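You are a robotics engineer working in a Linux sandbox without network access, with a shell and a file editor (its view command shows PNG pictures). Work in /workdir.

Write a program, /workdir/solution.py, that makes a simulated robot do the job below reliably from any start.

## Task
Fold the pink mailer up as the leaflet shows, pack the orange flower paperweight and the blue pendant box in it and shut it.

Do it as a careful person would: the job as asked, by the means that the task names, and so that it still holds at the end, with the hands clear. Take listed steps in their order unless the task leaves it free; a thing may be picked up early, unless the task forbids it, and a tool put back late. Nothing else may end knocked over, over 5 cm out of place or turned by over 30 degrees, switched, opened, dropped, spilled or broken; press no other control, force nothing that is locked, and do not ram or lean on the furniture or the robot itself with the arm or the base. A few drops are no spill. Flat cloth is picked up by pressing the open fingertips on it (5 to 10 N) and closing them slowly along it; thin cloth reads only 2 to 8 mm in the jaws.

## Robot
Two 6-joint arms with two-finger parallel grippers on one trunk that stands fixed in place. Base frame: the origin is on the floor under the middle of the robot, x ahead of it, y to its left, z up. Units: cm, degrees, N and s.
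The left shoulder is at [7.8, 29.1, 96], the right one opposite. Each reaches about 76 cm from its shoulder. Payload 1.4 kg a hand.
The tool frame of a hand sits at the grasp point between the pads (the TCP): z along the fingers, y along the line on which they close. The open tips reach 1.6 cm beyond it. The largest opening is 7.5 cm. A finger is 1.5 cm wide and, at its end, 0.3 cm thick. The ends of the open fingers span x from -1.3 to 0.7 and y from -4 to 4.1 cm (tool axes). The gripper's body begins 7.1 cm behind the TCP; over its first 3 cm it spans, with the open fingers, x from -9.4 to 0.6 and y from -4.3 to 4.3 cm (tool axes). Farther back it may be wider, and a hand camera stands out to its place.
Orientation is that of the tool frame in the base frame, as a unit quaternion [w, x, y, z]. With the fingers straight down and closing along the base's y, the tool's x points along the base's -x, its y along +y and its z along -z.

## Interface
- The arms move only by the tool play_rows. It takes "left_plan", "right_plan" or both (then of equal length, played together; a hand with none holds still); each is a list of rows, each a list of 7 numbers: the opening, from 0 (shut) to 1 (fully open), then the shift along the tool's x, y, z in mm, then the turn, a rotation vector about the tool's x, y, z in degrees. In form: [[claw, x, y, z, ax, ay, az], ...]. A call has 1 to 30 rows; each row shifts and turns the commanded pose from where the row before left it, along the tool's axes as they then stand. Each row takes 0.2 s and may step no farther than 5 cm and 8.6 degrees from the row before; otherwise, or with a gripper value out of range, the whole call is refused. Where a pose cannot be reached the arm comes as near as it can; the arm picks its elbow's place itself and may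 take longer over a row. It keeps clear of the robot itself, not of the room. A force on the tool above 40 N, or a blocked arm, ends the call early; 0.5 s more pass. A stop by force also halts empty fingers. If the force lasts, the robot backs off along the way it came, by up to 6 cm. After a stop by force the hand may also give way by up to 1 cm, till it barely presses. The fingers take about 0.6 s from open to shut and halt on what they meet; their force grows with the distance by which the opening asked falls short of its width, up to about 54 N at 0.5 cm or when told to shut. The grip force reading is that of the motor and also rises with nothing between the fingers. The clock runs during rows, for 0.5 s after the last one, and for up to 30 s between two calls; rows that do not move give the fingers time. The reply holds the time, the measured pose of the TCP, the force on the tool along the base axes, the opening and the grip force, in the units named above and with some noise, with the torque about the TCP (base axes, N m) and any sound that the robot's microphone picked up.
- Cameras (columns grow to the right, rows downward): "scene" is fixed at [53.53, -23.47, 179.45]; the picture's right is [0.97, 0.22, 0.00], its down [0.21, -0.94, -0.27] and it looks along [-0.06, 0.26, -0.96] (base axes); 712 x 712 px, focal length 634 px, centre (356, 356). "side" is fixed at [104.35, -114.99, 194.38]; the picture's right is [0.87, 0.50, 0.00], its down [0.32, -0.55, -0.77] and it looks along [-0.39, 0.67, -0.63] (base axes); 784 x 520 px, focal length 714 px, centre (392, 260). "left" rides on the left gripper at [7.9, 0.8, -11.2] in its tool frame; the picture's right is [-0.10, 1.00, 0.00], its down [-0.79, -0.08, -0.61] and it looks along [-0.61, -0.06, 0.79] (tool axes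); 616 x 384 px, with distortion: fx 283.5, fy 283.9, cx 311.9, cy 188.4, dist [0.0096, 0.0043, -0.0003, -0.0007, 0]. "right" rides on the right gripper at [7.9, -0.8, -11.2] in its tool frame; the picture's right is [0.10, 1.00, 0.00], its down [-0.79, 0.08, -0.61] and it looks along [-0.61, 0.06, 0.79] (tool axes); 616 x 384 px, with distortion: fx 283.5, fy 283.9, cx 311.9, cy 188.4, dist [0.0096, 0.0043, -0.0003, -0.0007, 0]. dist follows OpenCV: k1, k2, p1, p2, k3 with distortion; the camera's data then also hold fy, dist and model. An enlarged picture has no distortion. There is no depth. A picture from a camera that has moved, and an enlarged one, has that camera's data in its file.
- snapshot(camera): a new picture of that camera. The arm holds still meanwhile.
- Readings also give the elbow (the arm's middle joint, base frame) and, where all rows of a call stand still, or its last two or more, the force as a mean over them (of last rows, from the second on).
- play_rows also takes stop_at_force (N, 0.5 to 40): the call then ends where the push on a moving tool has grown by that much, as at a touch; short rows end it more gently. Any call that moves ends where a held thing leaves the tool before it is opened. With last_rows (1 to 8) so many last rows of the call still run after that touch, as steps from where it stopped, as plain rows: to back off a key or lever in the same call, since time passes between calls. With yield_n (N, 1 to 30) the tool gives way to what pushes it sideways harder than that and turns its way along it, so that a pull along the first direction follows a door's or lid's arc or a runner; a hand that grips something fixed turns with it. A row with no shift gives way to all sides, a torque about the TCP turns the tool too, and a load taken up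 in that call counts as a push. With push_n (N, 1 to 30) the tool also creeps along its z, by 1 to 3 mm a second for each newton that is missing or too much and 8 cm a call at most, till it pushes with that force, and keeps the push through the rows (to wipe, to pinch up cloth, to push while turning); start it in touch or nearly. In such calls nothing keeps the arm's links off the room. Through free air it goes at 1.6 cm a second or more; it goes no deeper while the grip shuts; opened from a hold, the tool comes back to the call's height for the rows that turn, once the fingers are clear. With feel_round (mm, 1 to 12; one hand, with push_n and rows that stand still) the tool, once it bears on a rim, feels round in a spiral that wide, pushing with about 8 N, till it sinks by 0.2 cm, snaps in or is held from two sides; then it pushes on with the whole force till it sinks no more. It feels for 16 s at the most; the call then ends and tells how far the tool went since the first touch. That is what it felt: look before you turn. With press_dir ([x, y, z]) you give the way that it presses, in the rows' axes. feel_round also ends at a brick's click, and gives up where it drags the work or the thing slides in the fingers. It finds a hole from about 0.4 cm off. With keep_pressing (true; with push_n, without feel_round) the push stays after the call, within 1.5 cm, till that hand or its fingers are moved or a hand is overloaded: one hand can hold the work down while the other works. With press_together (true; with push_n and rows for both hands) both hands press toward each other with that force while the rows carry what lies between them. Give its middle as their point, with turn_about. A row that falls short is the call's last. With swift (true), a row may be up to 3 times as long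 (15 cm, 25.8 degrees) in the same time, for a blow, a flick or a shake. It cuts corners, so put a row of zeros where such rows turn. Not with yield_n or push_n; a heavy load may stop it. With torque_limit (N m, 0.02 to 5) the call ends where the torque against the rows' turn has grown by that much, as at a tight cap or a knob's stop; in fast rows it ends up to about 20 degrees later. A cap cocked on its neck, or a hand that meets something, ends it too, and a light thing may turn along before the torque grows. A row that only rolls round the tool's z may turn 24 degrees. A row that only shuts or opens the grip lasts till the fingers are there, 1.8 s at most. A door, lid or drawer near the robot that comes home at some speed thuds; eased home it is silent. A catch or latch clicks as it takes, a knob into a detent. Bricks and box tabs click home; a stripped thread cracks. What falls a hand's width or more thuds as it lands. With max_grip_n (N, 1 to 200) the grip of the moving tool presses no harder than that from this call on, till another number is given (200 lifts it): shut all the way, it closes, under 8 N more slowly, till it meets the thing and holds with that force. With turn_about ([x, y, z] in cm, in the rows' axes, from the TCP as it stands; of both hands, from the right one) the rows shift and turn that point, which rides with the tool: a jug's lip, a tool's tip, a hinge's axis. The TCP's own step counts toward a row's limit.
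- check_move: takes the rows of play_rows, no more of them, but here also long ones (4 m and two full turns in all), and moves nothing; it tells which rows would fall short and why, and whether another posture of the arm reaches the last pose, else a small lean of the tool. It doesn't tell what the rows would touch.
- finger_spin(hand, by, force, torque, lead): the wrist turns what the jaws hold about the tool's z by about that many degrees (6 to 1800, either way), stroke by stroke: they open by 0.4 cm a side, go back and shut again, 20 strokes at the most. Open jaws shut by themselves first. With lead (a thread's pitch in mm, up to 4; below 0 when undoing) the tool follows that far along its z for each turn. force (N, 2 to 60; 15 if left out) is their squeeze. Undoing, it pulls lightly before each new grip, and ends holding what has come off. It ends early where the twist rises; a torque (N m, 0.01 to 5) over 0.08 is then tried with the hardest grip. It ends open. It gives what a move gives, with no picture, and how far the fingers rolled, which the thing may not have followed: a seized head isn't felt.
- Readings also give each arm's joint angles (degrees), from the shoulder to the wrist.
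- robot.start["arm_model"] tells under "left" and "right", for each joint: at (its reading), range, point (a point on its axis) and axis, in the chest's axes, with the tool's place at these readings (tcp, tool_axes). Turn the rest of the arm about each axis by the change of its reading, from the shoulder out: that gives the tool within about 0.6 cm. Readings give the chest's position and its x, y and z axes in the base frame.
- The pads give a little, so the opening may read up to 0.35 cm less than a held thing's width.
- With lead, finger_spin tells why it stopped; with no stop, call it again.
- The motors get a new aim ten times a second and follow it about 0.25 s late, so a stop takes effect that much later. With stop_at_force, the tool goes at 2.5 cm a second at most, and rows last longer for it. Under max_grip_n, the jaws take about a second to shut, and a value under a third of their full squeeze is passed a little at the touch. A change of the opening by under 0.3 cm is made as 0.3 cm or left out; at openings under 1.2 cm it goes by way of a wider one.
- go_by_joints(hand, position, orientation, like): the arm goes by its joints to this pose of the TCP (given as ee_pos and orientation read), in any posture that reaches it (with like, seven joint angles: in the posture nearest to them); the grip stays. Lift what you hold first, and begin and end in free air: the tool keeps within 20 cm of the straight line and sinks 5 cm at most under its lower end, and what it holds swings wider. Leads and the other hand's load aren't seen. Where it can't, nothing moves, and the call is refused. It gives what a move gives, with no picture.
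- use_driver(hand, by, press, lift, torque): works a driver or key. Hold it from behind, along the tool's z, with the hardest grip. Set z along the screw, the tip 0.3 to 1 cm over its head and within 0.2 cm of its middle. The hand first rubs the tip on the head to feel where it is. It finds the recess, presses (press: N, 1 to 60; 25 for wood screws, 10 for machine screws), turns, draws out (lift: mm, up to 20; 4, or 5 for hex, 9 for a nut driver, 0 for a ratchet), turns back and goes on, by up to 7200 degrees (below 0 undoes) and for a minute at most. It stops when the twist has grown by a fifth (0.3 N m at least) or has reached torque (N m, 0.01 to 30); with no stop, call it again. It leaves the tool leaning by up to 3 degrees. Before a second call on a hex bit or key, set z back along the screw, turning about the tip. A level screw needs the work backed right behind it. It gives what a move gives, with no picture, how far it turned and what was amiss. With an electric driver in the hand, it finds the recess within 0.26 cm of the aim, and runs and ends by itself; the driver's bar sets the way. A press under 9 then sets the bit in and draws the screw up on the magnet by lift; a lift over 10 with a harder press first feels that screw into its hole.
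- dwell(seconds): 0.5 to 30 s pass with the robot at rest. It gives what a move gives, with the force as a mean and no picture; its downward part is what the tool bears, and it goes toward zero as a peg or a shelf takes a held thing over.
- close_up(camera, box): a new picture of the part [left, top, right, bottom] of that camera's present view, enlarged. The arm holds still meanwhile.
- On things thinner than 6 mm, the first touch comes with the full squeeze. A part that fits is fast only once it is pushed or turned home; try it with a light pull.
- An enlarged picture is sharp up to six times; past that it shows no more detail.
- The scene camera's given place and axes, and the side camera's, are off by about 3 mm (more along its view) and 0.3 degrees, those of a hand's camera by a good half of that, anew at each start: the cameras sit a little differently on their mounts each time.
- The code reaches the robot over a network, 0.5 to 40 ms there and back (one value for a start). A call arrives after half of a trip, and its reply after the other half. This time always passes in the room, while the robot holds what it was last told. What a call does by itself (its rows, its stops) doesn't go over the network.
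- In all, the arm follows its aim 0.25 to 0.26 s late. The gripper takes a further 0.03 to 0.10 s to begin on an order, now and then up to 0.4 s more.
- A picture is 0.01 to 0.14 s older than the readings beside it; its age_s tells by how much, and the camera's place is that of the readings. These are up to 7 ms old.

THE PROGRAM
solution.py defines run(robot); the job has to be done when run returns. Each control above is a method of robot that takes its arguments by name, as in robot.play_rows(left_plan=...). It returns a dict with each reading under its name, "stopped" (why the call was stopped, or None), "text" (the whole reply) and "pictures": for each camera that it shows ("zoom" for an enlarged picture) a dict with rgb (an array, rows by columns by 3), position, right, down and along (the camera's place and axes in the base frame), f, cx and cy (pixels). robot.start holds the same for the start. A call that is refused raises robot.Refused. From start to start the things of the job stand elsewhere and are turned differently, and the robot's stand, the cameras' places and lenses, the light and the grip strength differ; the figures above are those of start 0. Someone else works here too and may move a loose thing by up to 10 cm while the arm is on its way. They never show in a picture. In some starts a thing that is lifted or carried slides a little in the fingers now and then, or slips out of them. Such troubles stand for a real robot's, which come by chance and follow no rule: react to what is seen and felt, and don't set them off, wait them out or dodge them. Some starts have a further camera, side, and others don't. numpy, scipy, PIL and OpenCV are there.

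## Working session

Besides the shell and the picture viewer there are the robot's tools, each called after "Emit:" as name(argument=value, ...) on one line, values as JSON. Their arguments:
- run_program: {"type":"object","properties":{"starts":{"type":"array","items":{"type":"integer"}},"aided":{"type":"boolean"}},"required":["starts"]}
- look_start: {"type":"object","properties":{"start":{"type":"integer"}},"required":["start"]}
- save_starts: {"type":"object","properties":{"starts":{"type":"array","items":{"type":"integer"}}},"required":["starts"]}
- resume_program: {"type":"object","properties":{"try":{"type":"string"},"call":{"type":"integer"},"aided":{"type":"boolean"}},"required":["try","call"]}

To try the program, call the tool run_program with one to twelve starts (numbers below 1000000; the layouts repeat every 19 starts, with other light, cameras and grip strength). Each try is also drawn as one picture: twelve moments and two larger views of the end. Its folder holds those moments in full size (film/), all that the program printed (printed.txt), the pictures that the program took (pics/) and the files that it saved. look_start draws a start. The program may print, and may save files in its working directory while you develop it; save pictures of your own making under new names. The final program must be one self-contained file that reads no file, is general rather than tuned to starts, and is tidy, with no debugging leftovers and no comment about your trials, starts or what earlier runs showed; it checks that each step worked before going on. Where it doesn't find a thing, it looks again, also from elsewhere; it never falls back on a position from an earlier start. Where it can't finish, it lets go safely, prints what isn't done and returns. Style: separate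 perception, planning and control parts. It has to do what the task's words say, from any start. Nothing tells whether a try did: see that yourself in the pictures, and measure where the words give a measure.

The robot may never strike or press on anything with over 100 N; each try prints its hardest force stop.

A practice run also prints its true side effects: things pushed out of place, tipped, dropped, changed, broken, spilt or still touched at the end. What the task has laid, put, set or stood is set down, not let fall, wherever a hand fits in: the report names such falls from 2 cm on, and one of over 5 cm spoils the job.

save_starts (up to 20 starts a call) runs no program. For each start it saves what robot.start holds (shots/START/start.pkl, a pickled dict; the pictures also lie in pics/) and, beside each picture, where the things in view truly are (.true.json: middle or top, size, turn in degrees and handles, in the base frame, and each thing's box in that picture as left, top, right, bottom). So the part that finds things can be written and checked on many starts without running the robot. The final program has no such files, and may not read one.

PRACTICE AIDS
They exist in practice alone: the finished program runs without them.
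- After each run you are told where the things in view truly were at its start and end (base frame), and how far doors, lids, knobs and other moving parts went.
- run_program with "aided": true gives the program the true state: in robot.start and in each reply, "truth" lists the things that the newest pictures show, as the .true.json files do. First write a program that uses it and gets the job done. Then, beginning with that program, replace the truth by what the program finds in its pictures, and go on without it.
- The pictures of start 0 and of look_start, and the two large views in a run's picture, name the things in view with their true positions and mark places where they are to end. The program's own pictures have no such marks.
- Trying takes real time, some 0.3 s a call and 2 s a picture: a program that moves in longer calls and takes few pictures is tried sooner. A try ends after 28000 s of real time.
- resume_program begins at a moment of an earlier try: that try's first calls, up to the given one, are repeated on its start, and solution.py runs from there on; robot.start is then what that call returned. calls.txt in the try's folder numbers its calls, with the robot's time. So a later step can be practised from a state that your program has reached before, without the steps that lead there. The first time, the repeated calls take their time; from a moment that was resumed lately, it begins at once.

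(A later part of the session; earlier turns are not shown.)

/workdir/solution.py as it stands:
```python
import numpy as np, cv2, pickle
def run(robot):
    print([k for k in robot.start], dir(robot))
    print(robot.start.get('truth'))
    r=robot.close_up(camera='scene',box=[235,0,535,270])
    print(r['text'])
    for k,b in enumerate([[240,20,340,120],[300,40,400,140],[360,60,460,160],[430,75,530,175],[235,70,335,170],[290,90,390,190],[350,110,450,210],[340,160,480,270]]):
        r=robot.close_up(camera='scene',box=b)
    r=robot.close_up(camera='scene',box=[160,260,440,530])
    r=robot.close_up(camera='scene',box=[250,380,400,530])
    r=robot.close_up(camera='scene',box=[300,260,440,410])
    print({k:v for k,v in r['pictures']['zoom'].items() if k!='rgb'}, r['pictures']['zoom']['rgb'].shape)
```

View /workdir/pics/leaf.png

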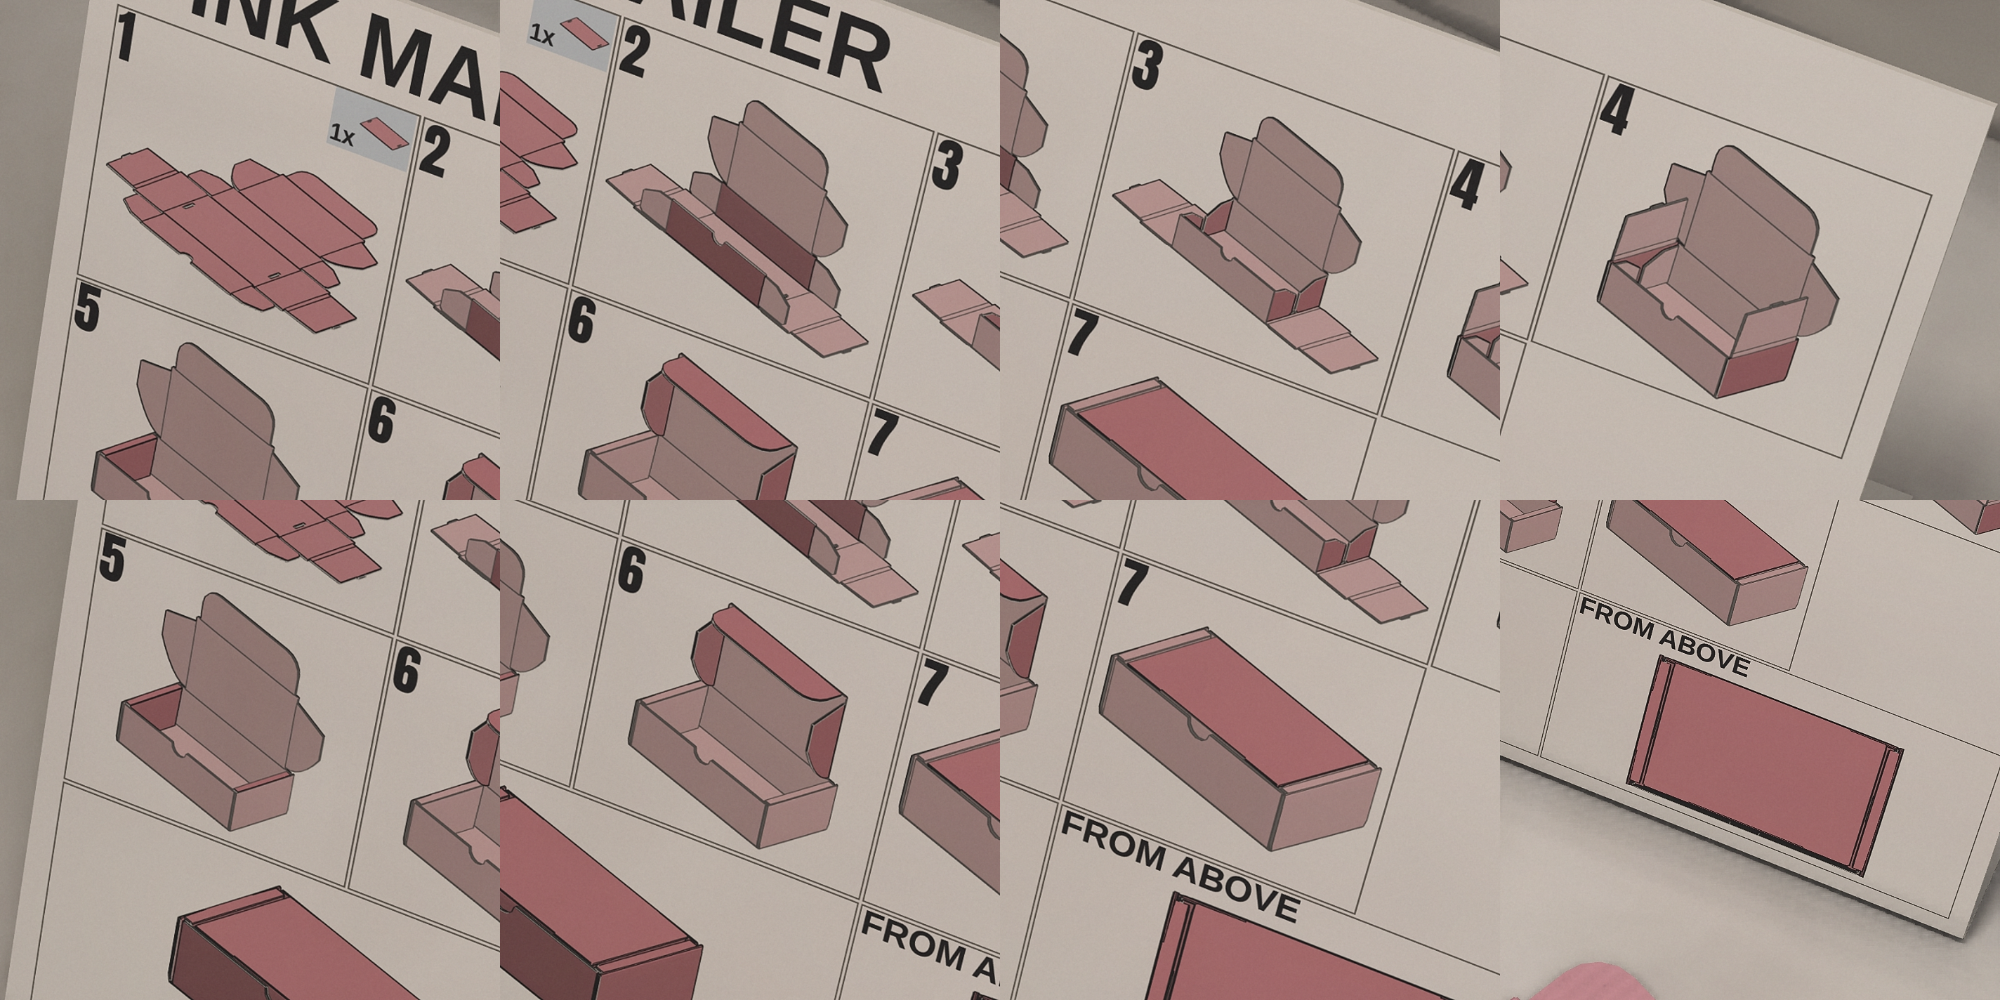

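View /workdir/runs/002_start1/pics/010_zoom.png

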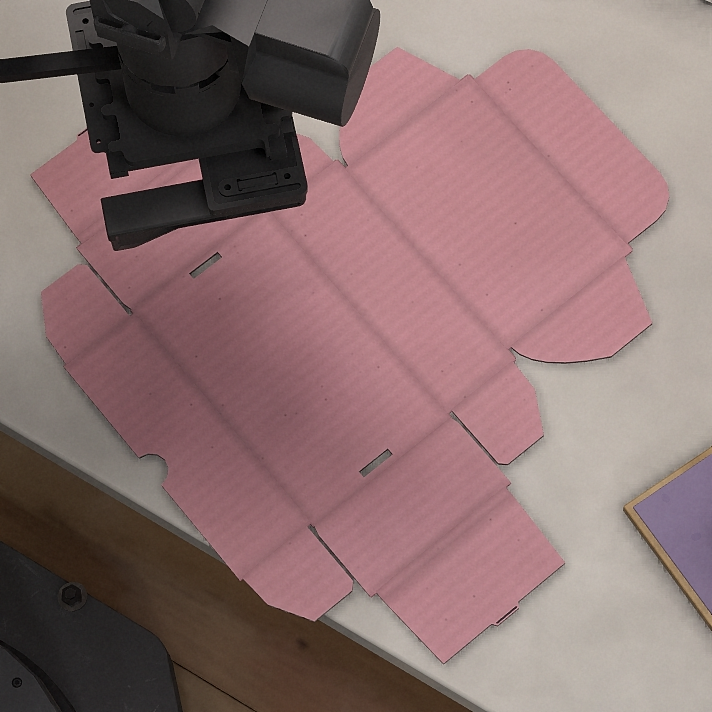

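View /workdir/runs/002_start1/pics/011_zoom.png

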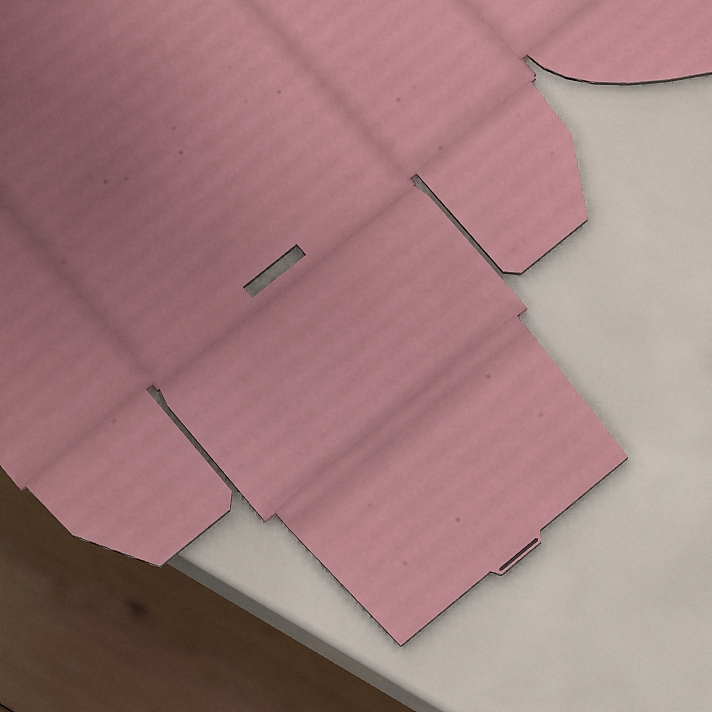

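View /workdir/runs/002_start1/film.png

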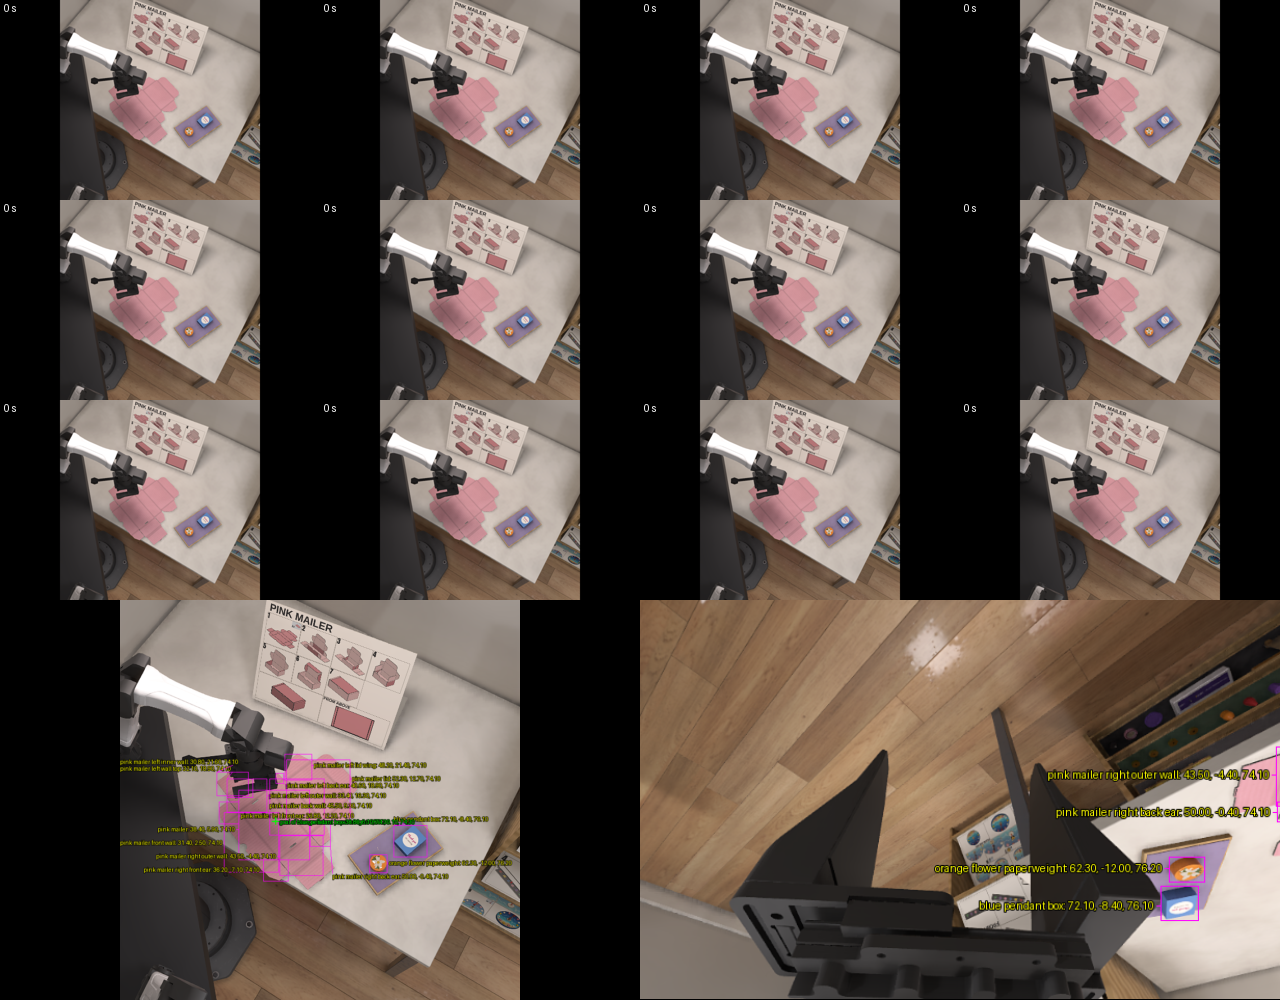

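```bash
cd /workdir; mkdir -p tools; cat > tools/topdown.py <<'E'
import pickle,numpy as np,cv2
def proj(p,P):
    d=P-p['position']; z=d@p['along']
    return np.stack([p['cx']+p['f']*(d@p['right'])/z,p['cy']+p['f']*(d@p['down'])/z],-1)
S=4
out=[]
for i in range(19):
    d=pickle.load(open(f'shots/{i}/start.pkl','rb')); p=d['pictures']['scene']
    ys=60-np.arange(120*S)/S; xs=90-np.arange(90*S)/S
    X,Y=np.meshgrid(xs,ys,indexing='ij')
    uv=proj(p,np.stack([X,Y,0*X+74],-1)).astype(np.float32)
    im=cv2.remap(p['rgb'][...,::-1].copy(),uv[...,0],uv[...,1],1)
    for sy in (30,-30):
        cv2.circle(im,((60-sy)*S,(90-6)*S),53*S,(0,255,255),1)
    cv2.line(im,(60*S,0),(60*S,90*S),(255,255,0),1)
    cv2.putText(im,str(i),(5,25),0,1,(0,0,255),2)
    out.append(im)
out.append(out[0]*0)
cv2.imwrite('pics/top.png',np.vstack([np.hstack(out[k:k+4]) for k in range(0,20,4)]))
E
python3 tools/topdown.py
```

```text
(no output)
```

View /workdir/pics/top.png

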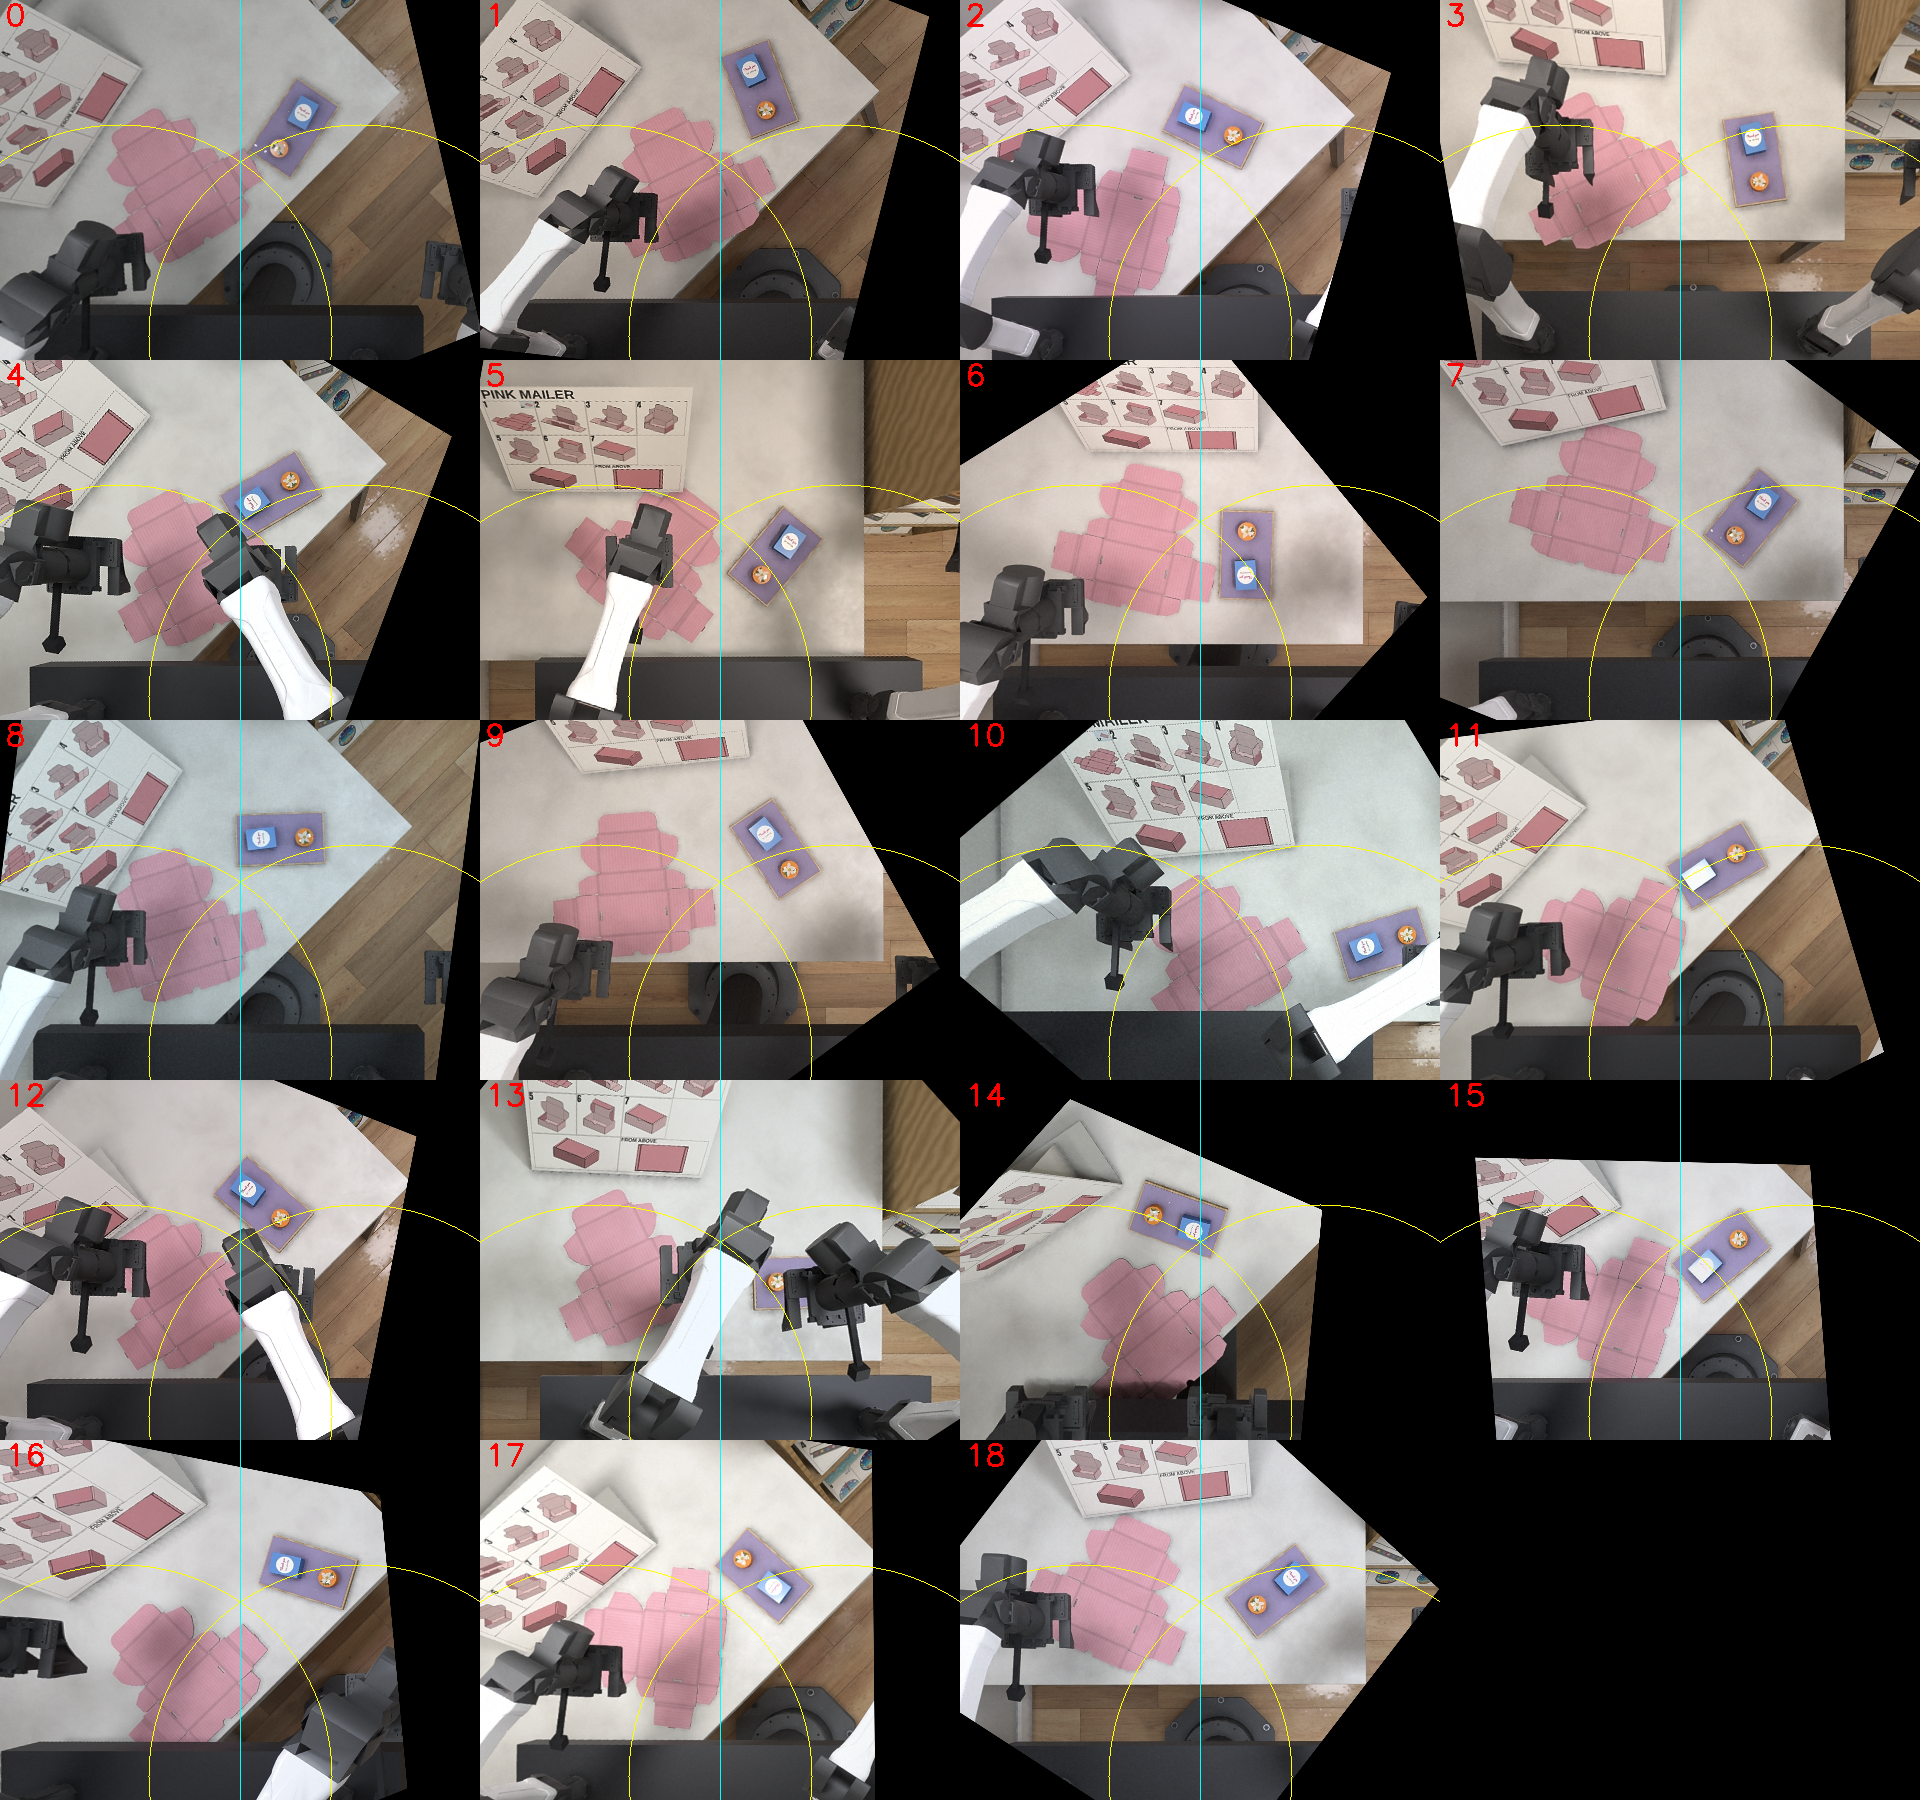

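```bash
cd /workdir; mkdir -p src; cat > src/lib0.py <<'E'
import numpy as np, cv2, pickle, time
from scipy.spatial.transform import Rotation as Rot
np.set_printoptions(precision=2,suppress=True,linewidth=200)
def q2R(q): return Rot.from_quat([q[1],q[2],q[3],q[0]]).as_matrix()
def R2q(R):
    x,y,z,w=Rot.from_matrix(R).as_quat(); return [w,x,y,z]
def rv(v): return Rot.from_rotvec(np.radians(v)).as_matrix()
def logR(R): return np.degrees(Rot.from_matrix(R).as_rotvec())
def unit(v): v=np.asarray(v,float); return v/np.linalg.norm(v)
DOWN=np.diag([-1.,1,-1])
def tool(z,x):
    z=unit(z); x=np.asarray(x,float); x=unit(x-z*(x@z)); return np.c_[x,np.cross(z,x),z]
def proj(p,P):
    d=np.asarray(P,float)-p['position']; z=d@p['along']
    return np.stack([p['cx']+p['f']*(d@p['right'])/z,p['cy']+p.get('fy',p['f'])*(d@p['down'])/z],-1)
class Bot:
    def __init__(s,robot):
        s.r=robot; s.last=robot.start; s.cmd={}; s.claw={}; s.cams=dict(robot.start.get('pictures',{})); s.log=[]
        for h in ('left','right'):
            s.cmd[h]=s.pose(h); s.claw[h]=min(1,s.last[h+'_finger_gap']/7.5)
    def pose(s,h): return np.array(s.last[h+'_ee_pos']),q2R(s.last[h+'_orientation'])
    def rows(s,h,way,step=3.,turn=8.):
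        p,R=s.cmd[h]; c=s.claw[h]; out=[]
        for w in way:
            p1=p if w[0] is None else np.asarray(w[0],float); R1=R if w[1] is None else w[1]
            c=c if len(w)<3 or w[2] is None else w[2]
            d=logR(R.T@R1); n=max(1,int(np.ceil(max(np.linalg.norm(p1-p)/step,np.linalg.norm(d)/turn)-1e-6)))
            for k in range(n):
                out.append([c,*((R@rv(d*k/n)).T@(p1-p)*10/n),*(d/n)])
            p,R=p1,R1
        s.cmd[h]=(p,R); s.claw[h]=c
        return [[float(x) for x in r] for r in out]
    def go(s,h,way,step=3.,turn=8.,**kw):
        rows=s.rows(h,way,step,turn)
        for k in range(0,len(rows),30):
            s.last=s.r.play_rows(**{h+'_plan':rows[k:k+30]},**kw)
            if s.last['stopped']: print('STOP',s.last['stopped']); s.cmd[h]=s.pose(h); break
        return s.last
    def show(s,h,tag=''):
        p,R=s.pose(h); c,C=s.cmd[h]
        print(tag,h,'t',s.last['time_s'],'p',p,'err',p-c,logR(R@C.T),'F',s.last[h+'_ft_force'],'gap',s.last[h+'_finger_gap'],'q',s.last[h+'_joint angles'])
    def zoom(s,cam,P,half):
        c=s.cams[cam]; u=proj(c,P); r=half*c['f']/((np.asarray(P)-c['position'])@c['along'])
        H,W=c['rgb'].shape[:2]
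        s.last=s.r.close_up(camera=cam,box=[int(max(0,u[0]-r)),int(max(0,u[1]-r)),int(min(W,u[0]+r)),int(min(H,u[1]+r))])
        return s.last['pictures']['zoom']
E
cat > src/e1.py <<'E'
def run(robot):
    b=Bot(robot)
    for k in range(3):
        t=time.time(); r=b.go('left',[(None,None)]); b.show('left','zero'); print(time.time()-t, list(r.get('pictures',{})))
    print(r['text'])
    b.go('left',[([40,20,95],DOWN)]); b.show('left')
    b.go('left',[(None,None)]); b.show('left','zero')
    b.go('left',[([40,20,85],DOWN)]); b.show('left')
    b.go('left',[(None,None)]*5); b.show('left','zero')
    for k in range(5):
        b.go('left',[(b.cmd['left'][0]+[0.2,0,0],None)]); b.show('left','x+.2')
    for k in range(5):
        b.go('left',[(b.cmd['left'][0]+[0,0.2,0],None)]); b.show('left','y+.2')
    for k in range(5):
        b.go('left',[(b.cmd['left'][0]+[0,0,0.2],None)]); b.show('left','z+.2')
    b.go('left',[([40,20,85],DOWN)]); b.show('left')
    b.zoom('side',[42,20,92],14)
    b.go('left',[([40,20,85],rv([0,0,-60])@DOWN)]); b.show('left')
    b.zoom('side',[42,20,92],14)
    b.go('left',[([40,20,85],rv([0,0,-60])@DOWN,0)]); b.show('left')
    b.zoom('side',[42,20,92],14)
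    robot.snapshot(camera='left')
    b.go('left',[([40,20,85],rv([0,0,30])@DOWN,0)]); b.show('left')
    b.zoom('side',[42,20,92],14)
    b.go('left',[([40,20,78],DOWN,0)]); b.show('left')
    r=b.go('left',[([40,20,73],DOWN,0)],step=.3,stop_at_force=5); b.show('left'); print(r['text'])
    b.go('left',[(None,None)]*3); b.show('left','zero')
    b.zoom('side',[40,20,76],6)
    robot.snapshot(camera='left')
    r=robot.check_move(left_plan=[[0,0,0,-100,0,0,0],[0,-400,0,0,0,0,0]]); print(r)
E
cat src/lib0.py src/e1.py > solution.py
```

```text
(no output)
```

Emit:
run_program(starts=[9])

```text
start 9: the program ran to its end; ended at 31 s after 37 calls; force stops 0; side effects: pm box is still touched; picture: runs/003_start9/film.png
truly, at the start (base frame, cm): pink mailer middle [41.8, 21.4, 74.1], turned -86.0 degrees; orange flower paperweight middle [52.8, -17.4, 76.2], turned -56.0 degrees; pink mailer inside top [42.2, 21.4, 74.3], turned -86.0 degrees; blue pendant box middle [61.5, -11.5, 76.1], turned -51.0 degrees; pink mailer front wall middle [34.1, 20.8, 74.1], turned to 0.0 degrees (shut 90.0, open 0.0); pink mailer left front ear middle [33.4, 31.5, 74.1], turned to -0.0 degrees (shut 90.0, open 0.0); pink mailer right front ear middle [35.0, 10.1, 74.1], turned to -0.0 degrees (shut 90.0, open 0.0); pink mailer left outer wall middle [41.0, 32.8, 74.1], turned to -0.0 degrees (shut 90.0, open 0.0); pink mailer right outer wall middle [42.7, 9.9, 74.1], turned to -0.0 degrees (shut 90.0, open 0.0); pink mailer left wall top middle [40.8, 35.8, 74.1], turned to -0.0 degrees (shut 90.0, open 0.0); pink mailer back wall middle [49.6, 21.9, 74.1], turned to -0.0 degrees (shut 90.0, open 0.0); pink mailer left inner wall middle [40.6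, 38.7, 74.1], turned to -0.0 degrees (shut 90.0, open 0.0); pink mailer right wall top middle [42.9, 6.9, 74.1], turned to -0.0 degrees (shut 90.0, open 0.0); pink mailer left back ear middle [48.7, 32.6, 74.1], turned to 0.0 degrees (shut 90.0, open 0.0); pink mailer right back ear middle [50.3, 11.2, 74.1], turned to 0.0 degrees (shut 90.0, open 0.0); pink mailer right inner wall middle [43.1, 4.0, 74.1], turned to -0.0 degrees (shut 90.0, open 0.0)
truly, at the end (base frame, cm): pink mailer middle [41.8, 21.4, 74.1], turned -86.0 degrees; orange flower paperweight middle [52.8, -17.4, 76.2], turned -56.0 degrees; pink mailer inside top [42.2, 21.4, 74.3], turned -86.0 degrees; blue pendant box middle [61.5, -11.5, 76.1], turned -51.0 degrees; pink mailer front wall middle [34.1, 20.8, 74.2], turned to 0.0 degrees (shut 90.0, open 0.0); pink mailer back wall middle [49.6, 21.9, 74.1], turned to -0.0 degrees (shut 90.0, open 0.0); pink mailer right outer wall middle [42.7, 9.9, 74.1], turned to -0.0 degrees (shut 90.0, open 0.0); pink mailer right front ear middle [35.0, 10.1, 74.2], turned to -0.0 degrees (shut 90.0, open 0.0); pink mailer left outer wall middle [41.0, 32.8, 74.1], turned to -0.0 degrees (shut 90.0, open 0.0); pink mailer left front ear middle [33.4, 31.5, 74.2], turned to -0.0 degrees (shut 90.0, open 0.0); pink mailer right back ear middle [50.3, 11.2, 74.1], turned to 0.0 degrees (shut 90.0, open 0.0); pink mailer right wall top middle [42.9, 6.9, 74.1], turned to -0.0 degrees (shut 90.0, open 0.0); pink mailer left back ear middle [48.7, 32.6, 74.1], turned to 0.0 degrees (shut 90.0, open 0.0); pink mailer left wall top middle [40.8, 35.8, 74.1], turned to -0.0 degrees (shut 90.0, open 0.0); pink mailer right inner wall middle [43.1, 4.0, 74.1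], turned to -0.0 degrees (shut 90.0, open 0.0); pink mailer lid middle [57.3, 22.5, 74.1], turned to 0.0 degrees (shut 90.0, open 0.0)
truly, parts that move: pink mailer front wall turns from 90 (shut) to 0 (open) degrees: 0 at the start, 0 to 0 on the way, 0 at the end; pink mailer left front ear turns from 90 (shut) to 0 (open) degrees: -0 at the start, -0 to -0 on the way, -0 at the end; pink mailer right front ear turns from 90 (shut) to 0 (open) degrees: -0 at the start, -0 to -0 on the way, -0 at the end; pink mailer left outer wall turns from 90 (shut) to 0 (open) degrees: -0 at the start, -0 to -0 on the way, -0 at the end; pink mailer right outer wall turns from 90 (shut) to 0 (open) degrees: -0 at the start, -0 to -0 on the way, -0 at the end; pink mailer left wall top turns from 90 (shut) to 0 (open) degrees: -0 at the start, -0 to -0 on the way, -0 at the end; pink mailer back wall turns from 90 (shut) to 0 (open) degrees: -0 at the start, -0 to -0 on the way, -0 at the end; pink mailer left inner wall turns from 90 (shut) to 0 (open) degrees: -0 at the start, -0 to -0 on the way, -0 at the end
, 13.5]
 left t 18.5 p [39.89 20.6  84.81] err [-0.11  0.6  -0.19] [0.8  1.26 0.  ] F [5.9, 0.2, -0.3] gap 7.5 q [14.0, 33.5, 0.0, 91.9, 56.1, 90.4, 14.0]
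 left t 20.8 p [39.93 20.25 84.46] err [-0.07  0.25 -0.54] [0.84 1.23 1.43] F [8.0, -2.1, -0.8] gap 7.5 q [20.6, 32.2, 0.0, 94.7, 54.4, 90.4, -37.8]
 left t 22.0 p [39.88 20.29 84.41] err [-0.12  0.29 -0.59] [0.74 1.29 0.67] F [6.2, -2.0, -0.2] gap 0.0 q [20.6, 32.1, 0.0, 95.1, 54.3, 90.3, -38.7]
 left t 25.0 p [39.68 20.11 84.36] err [-0.32  0.11 -0.64] [ 0.64  1.59 -2.71] F [7.3, -1.8, -0.5] gap 0.0 q [12.0, 32.0, 0.0, 95.4, 54.2, 90.3, 39.2]
 left t 26.3 p [40.16 20.02 78.95] err [0.16 0.02 0.95] [ 0.23 -0.34  2.86] F [-0.4, -0.4, 1.9] gap 0.0 q [14.3, 38.6, 0.0, 97.9, 43.3, 90.3, 17.3]
STOP stopped in row 14 (left hand): the force on the tool changed by as much as was asked; the commanded pose now lies on the row's line, as far along as the tool got
 left t 29.6 p [40.62 20.09 75.89] err [0. 0. 0.] [0. 0. 0.] F [0.5, 0.4, 0.7] gap 0.0 q [14.3, 42.6, 0.0, 99.0, 37.3, 90.4, 15.2]
time_s: 29.6
left_ee_pos: [40.62, 20.09, 75.89]
left_orientation: [0.009, -0.008, 1.0, 0.001]
left_ft_force: [0.5, 0.4, 0.7]
left_moment: [0.03, -0.02, -0.01]
left_finger_gap: 0.0
left_gripper_force: 39.9
left_joint angles: [14.3, 42.6, 0.0, 99.0, 37.3, 90.4, 15.2]
left_elbow: [25.2, 25.1, 115.4]
right_ee_pos: [28.34, -43.34, 94.94]
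right_orientation: [-0.011, 0.005, 1.0, -0.002]
right_ft_force: [-0.2, 0.0, -0.1]
right_moment: [-0.02, 0.02, -0.01]
right_finger_gap: 7.5
right_gripper_force: 0.1
right_joint angles: [-26.2, 7.1, 0.0, 104.2, 69.6, 90.8, -25.6]
right_elbow: [10.71, -32.3, 122.21]
left joints allow a turn about the tool's z of: [140.0, -100.0]
chest position: [-0.01, -0.0, 96.01]
chest axes: [[1.0, 0.0, 0.0], [0.0, 1.0, 0.0], [0.0, 0.0, 1.0]]
stopped in row 14 (left hand): the force on the tool changed by as much as was asked; the commanded pose now lies on the row's line, as far along as the tool got
zero left t 30.7 p [40.62 20.09 75.89] err [0. 0. 0.] [0. 0. 0.] F [-0.8, 0.4, 0.8] gap 0.0 q [14.3, 42.6, 0.0, 99.0, 37.3, 90.4, 15.2]
{'stopped': None, 'text': 'left hand would fall short: row 2 (row 2: joint 4 at its end (1 is at the shoulder); short by 27.6 cm and 0.0 degrees; no clear posture reaches the last pose from here)', 'left hand would fall short': 'row 2 (row 2: joint 4 at its end (1 is at the shoulder); short by 27.6 cm and 0.0 degrees; no clear posture reaches the last pose from here)', 'pictures': {}}
```

```bash
cd /workdir; cat > tools/mont.py <<'E'
import sys,cv2,glob,numpy as np
# mont.py out cols size files...
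out,cols,size=sys.argv[1],int(sys.argv[2]),int(sys.argv[3]); fs=sys.argv[4:]
ims=[]
for f in fs:
    im=cv2.imread(f); k=size/max(im.shape[:2]); im=cv2.resize(im,None,fx=k,fy=k,interpolation=cv2.INTER_AREA)
    cv2.putText(im,f.split('/')[-1][:-4],(3,14),0,.5,(0,255,255),1); ims.append(im)
H=max(i.shape[0] for i in ims); W=max(i.shape[1] for i in ims)
ims=[np.pad(i,((0,H-i.shape[0]),(0,W-i.shape[1]),(0,0))) for i in ims]
while len(ims)%cols: ims.append(ims[0]*0)
cv2.imwrite(out,np.vstack([np.hstack(ims[k:k+cols]) for k in range(0,len(ims),cols)]))
E
grep -E "^(zero| left|x\+|y\+|z\+|[0-9])" runs/003_start9/printed.txt | cut -c1-170 | head -30; ls runs/003_start9/pics/*.png; python3 tools/mont.py pics/m.png 4 480 $(ls runs/003_start9/pics/*.png | grep -v 000_)
```

```text
zero left t 0.8 p [33.02 21.89 99.19] err [0.01 0.   0.  ] [0. 0. 0.] F [-0.1, -0.4, 0.6] gap 7.5 q [14.7, 11.2, 0.0, 89.4, 79.0, 90.5, 14.5]
0.5385358333587646 []
zero left t 1.5 p [33.02 21.89 99.19] err [0.01 0.   0.  ] [0. 0. 0.] F [-0.5, 0.8, -0.7] gap 7.5 q [14.7, 11.2, 0.0, 89.4, 79.0, 90.5, 14.5]
0.5184316635131836 []
zero left t 2.2 p [33.02 21.89 99.19] err [0.01 0.   0.  ] [0. 0. 0.] F [0.2, 0.7, 0.1] gap 7.5 q [14.7, 11.2, 0.0, 89.4, 79.0, 90.5, 14.5]
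0.4948997497558594 []
 left t 3.4 p [39.16 20.29 95.11] err [-0.84  0.29  0.11] [ 0.57  0.57 -0.23] F [-6.2, 1.3, -2.5] gap 7.5 q [14.7, 26.8, 0.0, 78.1, 75.9, 90.5, 14.6]
zero left t 4.1 p [39.35 20.23 95.16] err [-0.65  0.23  0.16] [ 0.57  0.34 -0.23] F [-7.6, 2.2, -2.8] gap 7.5 q [14.7, 26.9, 0.0, 77.7, 75.8, 90.5, 14.6]
 left t 5.4 p [39.5  20.08 85.98] err [-0.5   0.08  0.98] [ 0.57  0.34 -0.23] F [0.7, 0.4, 2.0] gap 7.5 q [14.9, 31.2, 0.0, 92.5, 56.8, 90.5, 14.7]
zero left t 6.9 p [40.08 19.95 85.81] err [ 0.08 -0.05  0.81] [ 0.23 -1.03 -0.23] F [0.5, 0.3, 2.1] gap 7.5 q [14.8, 31.3, 0.0, 92.6, 55.3, 90.5, 14.7]
x+.2 left t 7.6 p [40.02 20.04 85.6 ] err [-0.18  0.04  0.6 ] [ 0.23 -0.57 -0.11] F [-4.8, 1.0, 1.5] gap 7.5 q [14.7, 31.6, 0.0, 92.6, 55.3, 90.5, 14.6]
x+.2 left t 8.4 p [39.94 20.08 85.4 ] err [-0.46  0.08  0.4 ] [ 0.46 -0.23 -0.11] F [-8.1, 2.0, -0.7] gap 7.5 q [14.7, 32.0, 0.0, 92.6, 55.3, 90.5, 14.6]
x+.2 left t 9.1 p [40.17 20.03 85.29] err [-0.43  0.03  0.29] [ 0.46 -0.23  0.  ] F [-8.5, 1.9, -0.6] gap 7.5 q [14.7, 32.5, 0.0, 92.0, 55.4, 90.5, 14.6]
x+.2 left t 9.8 p [40.61 19.95 85.29] err [-0.19 -0.05  0.29] [ 0.34 -0.57  0.  ] F [-8.1, 2.6, -0.8] gap 7.5 q [14.6, 33.1, 0.0, 91.0, 55.4, 90.5, 14.6]
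x+.2 left t 10.5 p [40.89 19.93 85.26] err [-0.11 -0.07  0.26] [ 0.34 -0.8   0.  ] F [-9.4, 1.2, -0.6] gap 7.5 q [14.6, 33.5, 0.0, 90.4, 55.4, 90.5, 14.6]
y+.2 left t 11.2 p [40.98 20.06 85.36] err [-0.02 -0.14  0.36] [ 0.34 -0.8   0.23] F [-8.6, 1.0, 0.1] gap 7.5 q [14.3, 33.5, 0.0, 90.1, 55.7, 90.5, 14.6]
y+.2 left t 12.0 p [41.01 20.19 85.36] err [ 0.01 -0.21  0.36] [ 0.34 -0.8   0.34] F [-5.7, 1.1, -0.4] gap 7.5 q [14.1, 33.5, 0.0, 90.1, 55.7, 90.5, 14.5]
y+.2 left t 12.7 p [41.09 20.37 85.36] err [ 0.09 -0.23  0.36] [ 0.34 -0.92  0.34] F [-4.8, 0.3, 0.0] gap 7.5 q [13.8, 33.5, 0.0, 90.1, 55.7, 90.5, 14.2]
y+.2 left t 13.4 p [41.1  20.46 85.36] err [ 0.1  -0.34  0.36] [ 0.34 -0.92  0.34] F [-2.7, 0.1, 0.7] gap 7.5 q [13.7, 33.5, 0.0, 90.1, 55.6, 90.5, 14.1]
y+.2 left t 14.1 p [41.22 20.8  85.36] err [ 0.22 -0.2   0.36] [ 0.34 -0.92  0.46] F [-2.0, -0.7, 1.1] gap 7.5 q [13.2, 33.5, 0.0, 90.0, 55.6, 90.5, 13.7]
z+.2 left t 14.9 p [41.2  20.82 85.37] err [ 0.2  -0.18  0.17] [ 0.34 -0.8   0.34] F [-3.6, 0.9, 0.5] gap 7.5 q [13.2, 33.5, 0.0, 90.0, 55.7, 90.5, 13.6]
z+.2 left t 15.6 p [41.12 20.83 85.38] err [ 0.12 -0.17 -0.02] [ 0.34 -0.57  0.34] F [-3.3, 0.0, -0.6] gap 7.5 q [13.2, 33.5, 0.0, 90.0, 55.9, 90.5, 13.6]
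z+.2 left t 16.3 p [40.92 20.9  85.44] err [-0.08 -0.1  -0.16] [ 0.46 -0.23  0.46] F [-4.7, -0.4, -0.9] gap 7.5 q [13.2, 33.5, 0.0, 90.0, 56.3, 90.5, 13.6]
z+.2 left t 17.0 p [40.77 20.97 85.5 ] err [-0.23 -0.03 -0.3 ] [0.46 0.23 0.34] F [-4.4, -0.7, -2.1] gap 7.5 q [13.1, 33.5, 0.0, 90.0, 56.8, 90.5, 13.5]
z+.2 left t 17.8 p [40.67 21.   85.53] err [-0.33  0.   -0.47] [0.57 0.34 0.46] F [-3.9, 0.4, -1.6] gap 7.5 q [13.1, 33.5, 0.0, 90.0, 57.1, 90.5, 13.5]
 left t 18.5 p [39.89 20.6  84.81] err [-0.11  0.6  -0.19] [0.8  1.26 0.  ] F [5.9, 0.2, -0.3] gap 7.5 q [14.0, 33.5, 0.0, 91.9, 56.1, 90.4, 14.0]
 left t 20.8 p [39.93 20.25 84.46] err [-0.07  0.25 -0.54] [0.84 1.23 1.43] F [8.0, -2.1, -0.8] gap 7.5 q [20.6, 32.2, 0.0, 94.7, 54.4, 90.4, -37.8]
 left t 22.0 p [39.88 20.29 84.41] err [-0.12  0.29 -0.59] [0.74 1.29 0.67] F [6.2, -2.0, -0.2] gap 0.0 q [20.6, 32.1, 0.0, 95.1, 54.3, 90.3, -38.7]
 left t 25.0 p [39.68 20.11 84.36] err [-0.32  0.11 -0.64] [ 0.64  1.59 -2.71] F [7.3, -1.8, -0.5] gap 0.0 q [12.0, 32.0, 0.0, 95.4, 54.2, 90.3, 39.2]
 left t 26.3 p [40.16 20.02 78.95] err [0.16 0.02 0.95] [ 0.23 -0.34  2.86] F [-0.4, -0.4, 1.9] gap 0.0 q [14.3, 38.6, 0.0, 97.9, 43.3, 90.3, 17.3]
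runs/003_start9/pics/000_left.png
runs/003_start9/pics/000_right.png
runs/003_start9/pics/000_scene.png
runs/003_start9/pics/000_side.png
runs/003_start9/pics/027_zoom.png
runs/003_start9/pics/030_zoom.png
runs/003_start9/pics/032_zoom.png
runs/003_start9/pics/033_left.png
runs/003_start9/pics/035_zoom.png
runs/003_start9/pics/040_zoom.png
runs/003_start9/pics/041_left.png
```

View /workdir/pics/m.png

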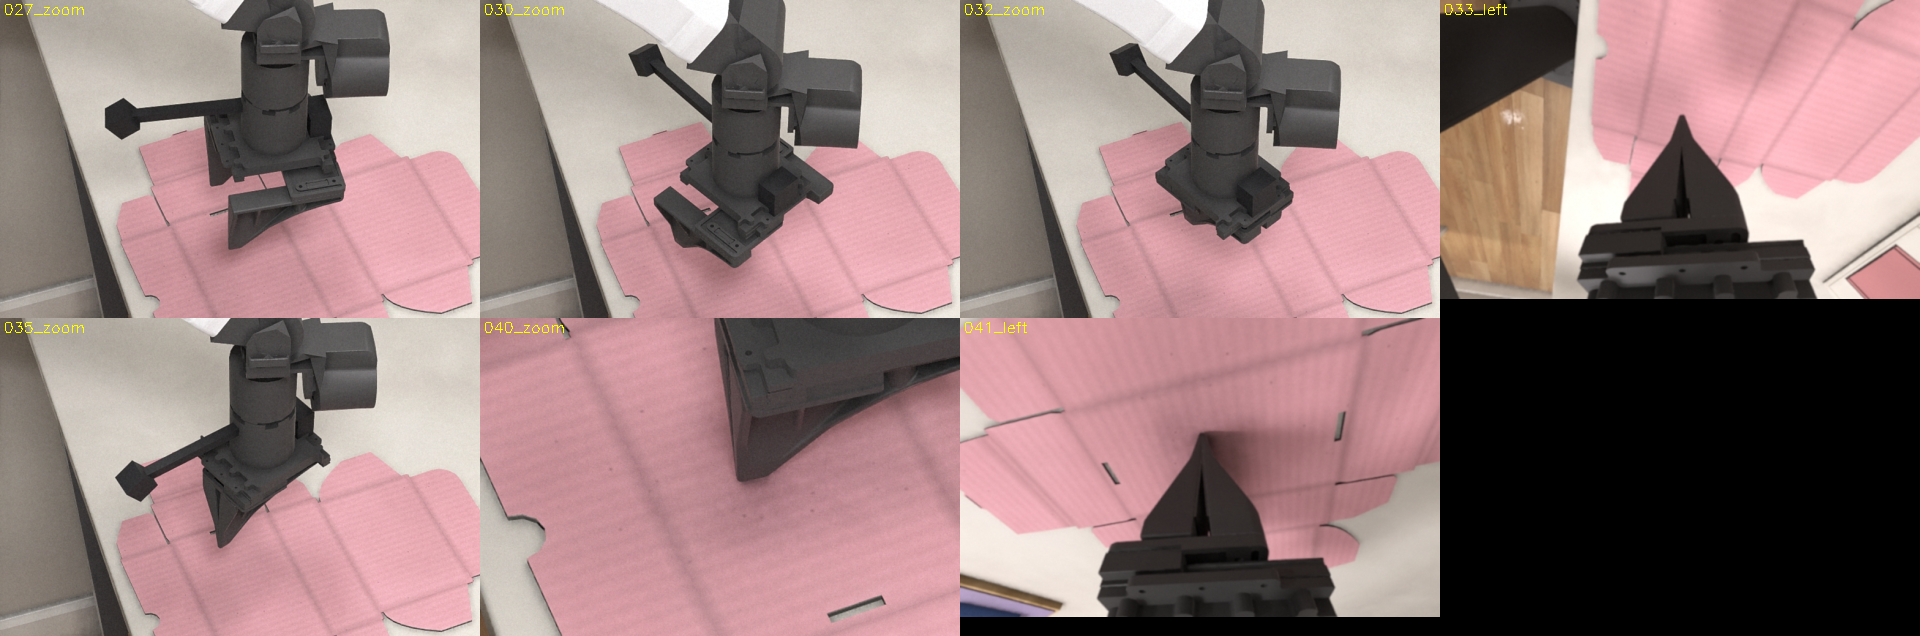

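```bash
cd /workdir; cat > src/kin0.py <<'E'
def rot(axis,deg):
    a=np.radians(deg); c,s=np.cos(a),np.sin(a)
    if axis==0: return np.array([[1,0,0],[0,c,-s],[0,s,c]])
    if axis==1: return np.array([[c,0,s],[0,1,0],[-s,0,c]])
    return np.array([[c,-s,0],[s,c,0],[0,0,1]])
class PoE:
    def __init__(s,start,h):
        m=start['arm_model'][h]; k=[0,1,3,4,5,6]; o=np.array([0,0,96.])
        s.at=np.array(m['at'])[k]; s.pt=np.array(m['point'])[k]+o; s.ax=np.array([unit(m['axis'][i]) for i in k])
        s.tcp=np.array(m['tcp'])+o; s.R=Rot.from_matrix(np.array(m['tool_axes']).T).as_matrix(); s.rng=np.array(m['range'])[k]
    def fk(s,q):
        R=np.eye(3); t=np.zeros(3); P=[];A=[]
        for i in range(6):
            P.append(R@s.pt[i]+t); A.append(R@s.ax[i])
            r=rv(s.ax[i]*(q[i]-s.at[i])); t=t+R@(s.pt[i]-r@s.pt[i]); R=R@r
        p=R@s.tcp+t; A=np.array(A)
        J=np.r_[np.cross(A,p-np.array(P)).T*np.pi/180,A.T]
        return p,R@s.R,J
    def ik(s,p,R,q):
        q=np.array(q,float)
        for _ in range(50):
            a,B,J=s.fk(q); e=np.r_[p-a,logR(R@B.T)]
            if np.abs(e).max()<1e-3: break
            d=np.linalg.solve(J.T@J+1e-5*np.eye(6),J.T@e); q=np.clip(q+d*min(1,15/np.abs(d).max()),s.rng[:,0],s.rng[:,1])
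        return q,np.abs(e).max()
def joints(r,h): return np.array(r[h+'_joint angles'])[[0,1,3,4,5,6]]
E
cat > src/e2.py <<'E'
def run(robot):
    b=Bot(robot); rng=np.random.default_rng(0); K={h:PoE(robot.start,h) for h in ('left','right')}
    log=[]
    q={h:joints(robot.start,h) for h in K}
    t0=time.time()
    for it in range(14):
        tgt={}
        for h,sy in (('left',1),('right',-1)):
            while True:
                p=np.array([rng.uniform(32,48),sy*rng.uniform(15,35),rng.uniform(85,95)])
                R=rv([0,0,rng.uniform(-50,50)])@rv([rng.uniform(-25,25),rng.uniform(-30,5),0])@DOWN
                qq,e=K[h].ik(p,R,q[h])
                if e<.01 and np.all(qq>K[h].rng[:,0]+8) and np.all(qq<K[h].rng[:,1]-8): break
            tgt[h]=(p,R); q[h]=qq
        for sub in range(6):
            if sub in (2,4):
                for h in K:
                    q[h]=q[h]+rng.choice([-1,1],6)*np.array([2,2,2,4,4,6])*rng.uniform(0.2,1,6); tgt[h]=K[h].fk(q[h])[:2]
            rows={h:b.rows(h,[tgt[h]]) for h in K}
            n=max(len(v) for v in rows.values())
            b.last=robot.play_rows(**{h+'_plan':v+[[1,0,0,0,0,0,0]]*(n-len(v)) for h,v in rows.items()})
            if b.last['stopped']: print(b.last['stopped'])
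            log.append((sub,dict(b.cmd),{k:v for k,v in b.last.items() if k!='pictures'}))
    print(time.time()-t0,b.last['time_s'])
    pickle.dump(({k:v for k,v in robot.start.items() if k!='pictures'},log),open('log.pkl','wb'))
E
cat src/lib0.py src/kin0.py src/e2.py > solution.py
```

```text
(no output)
```

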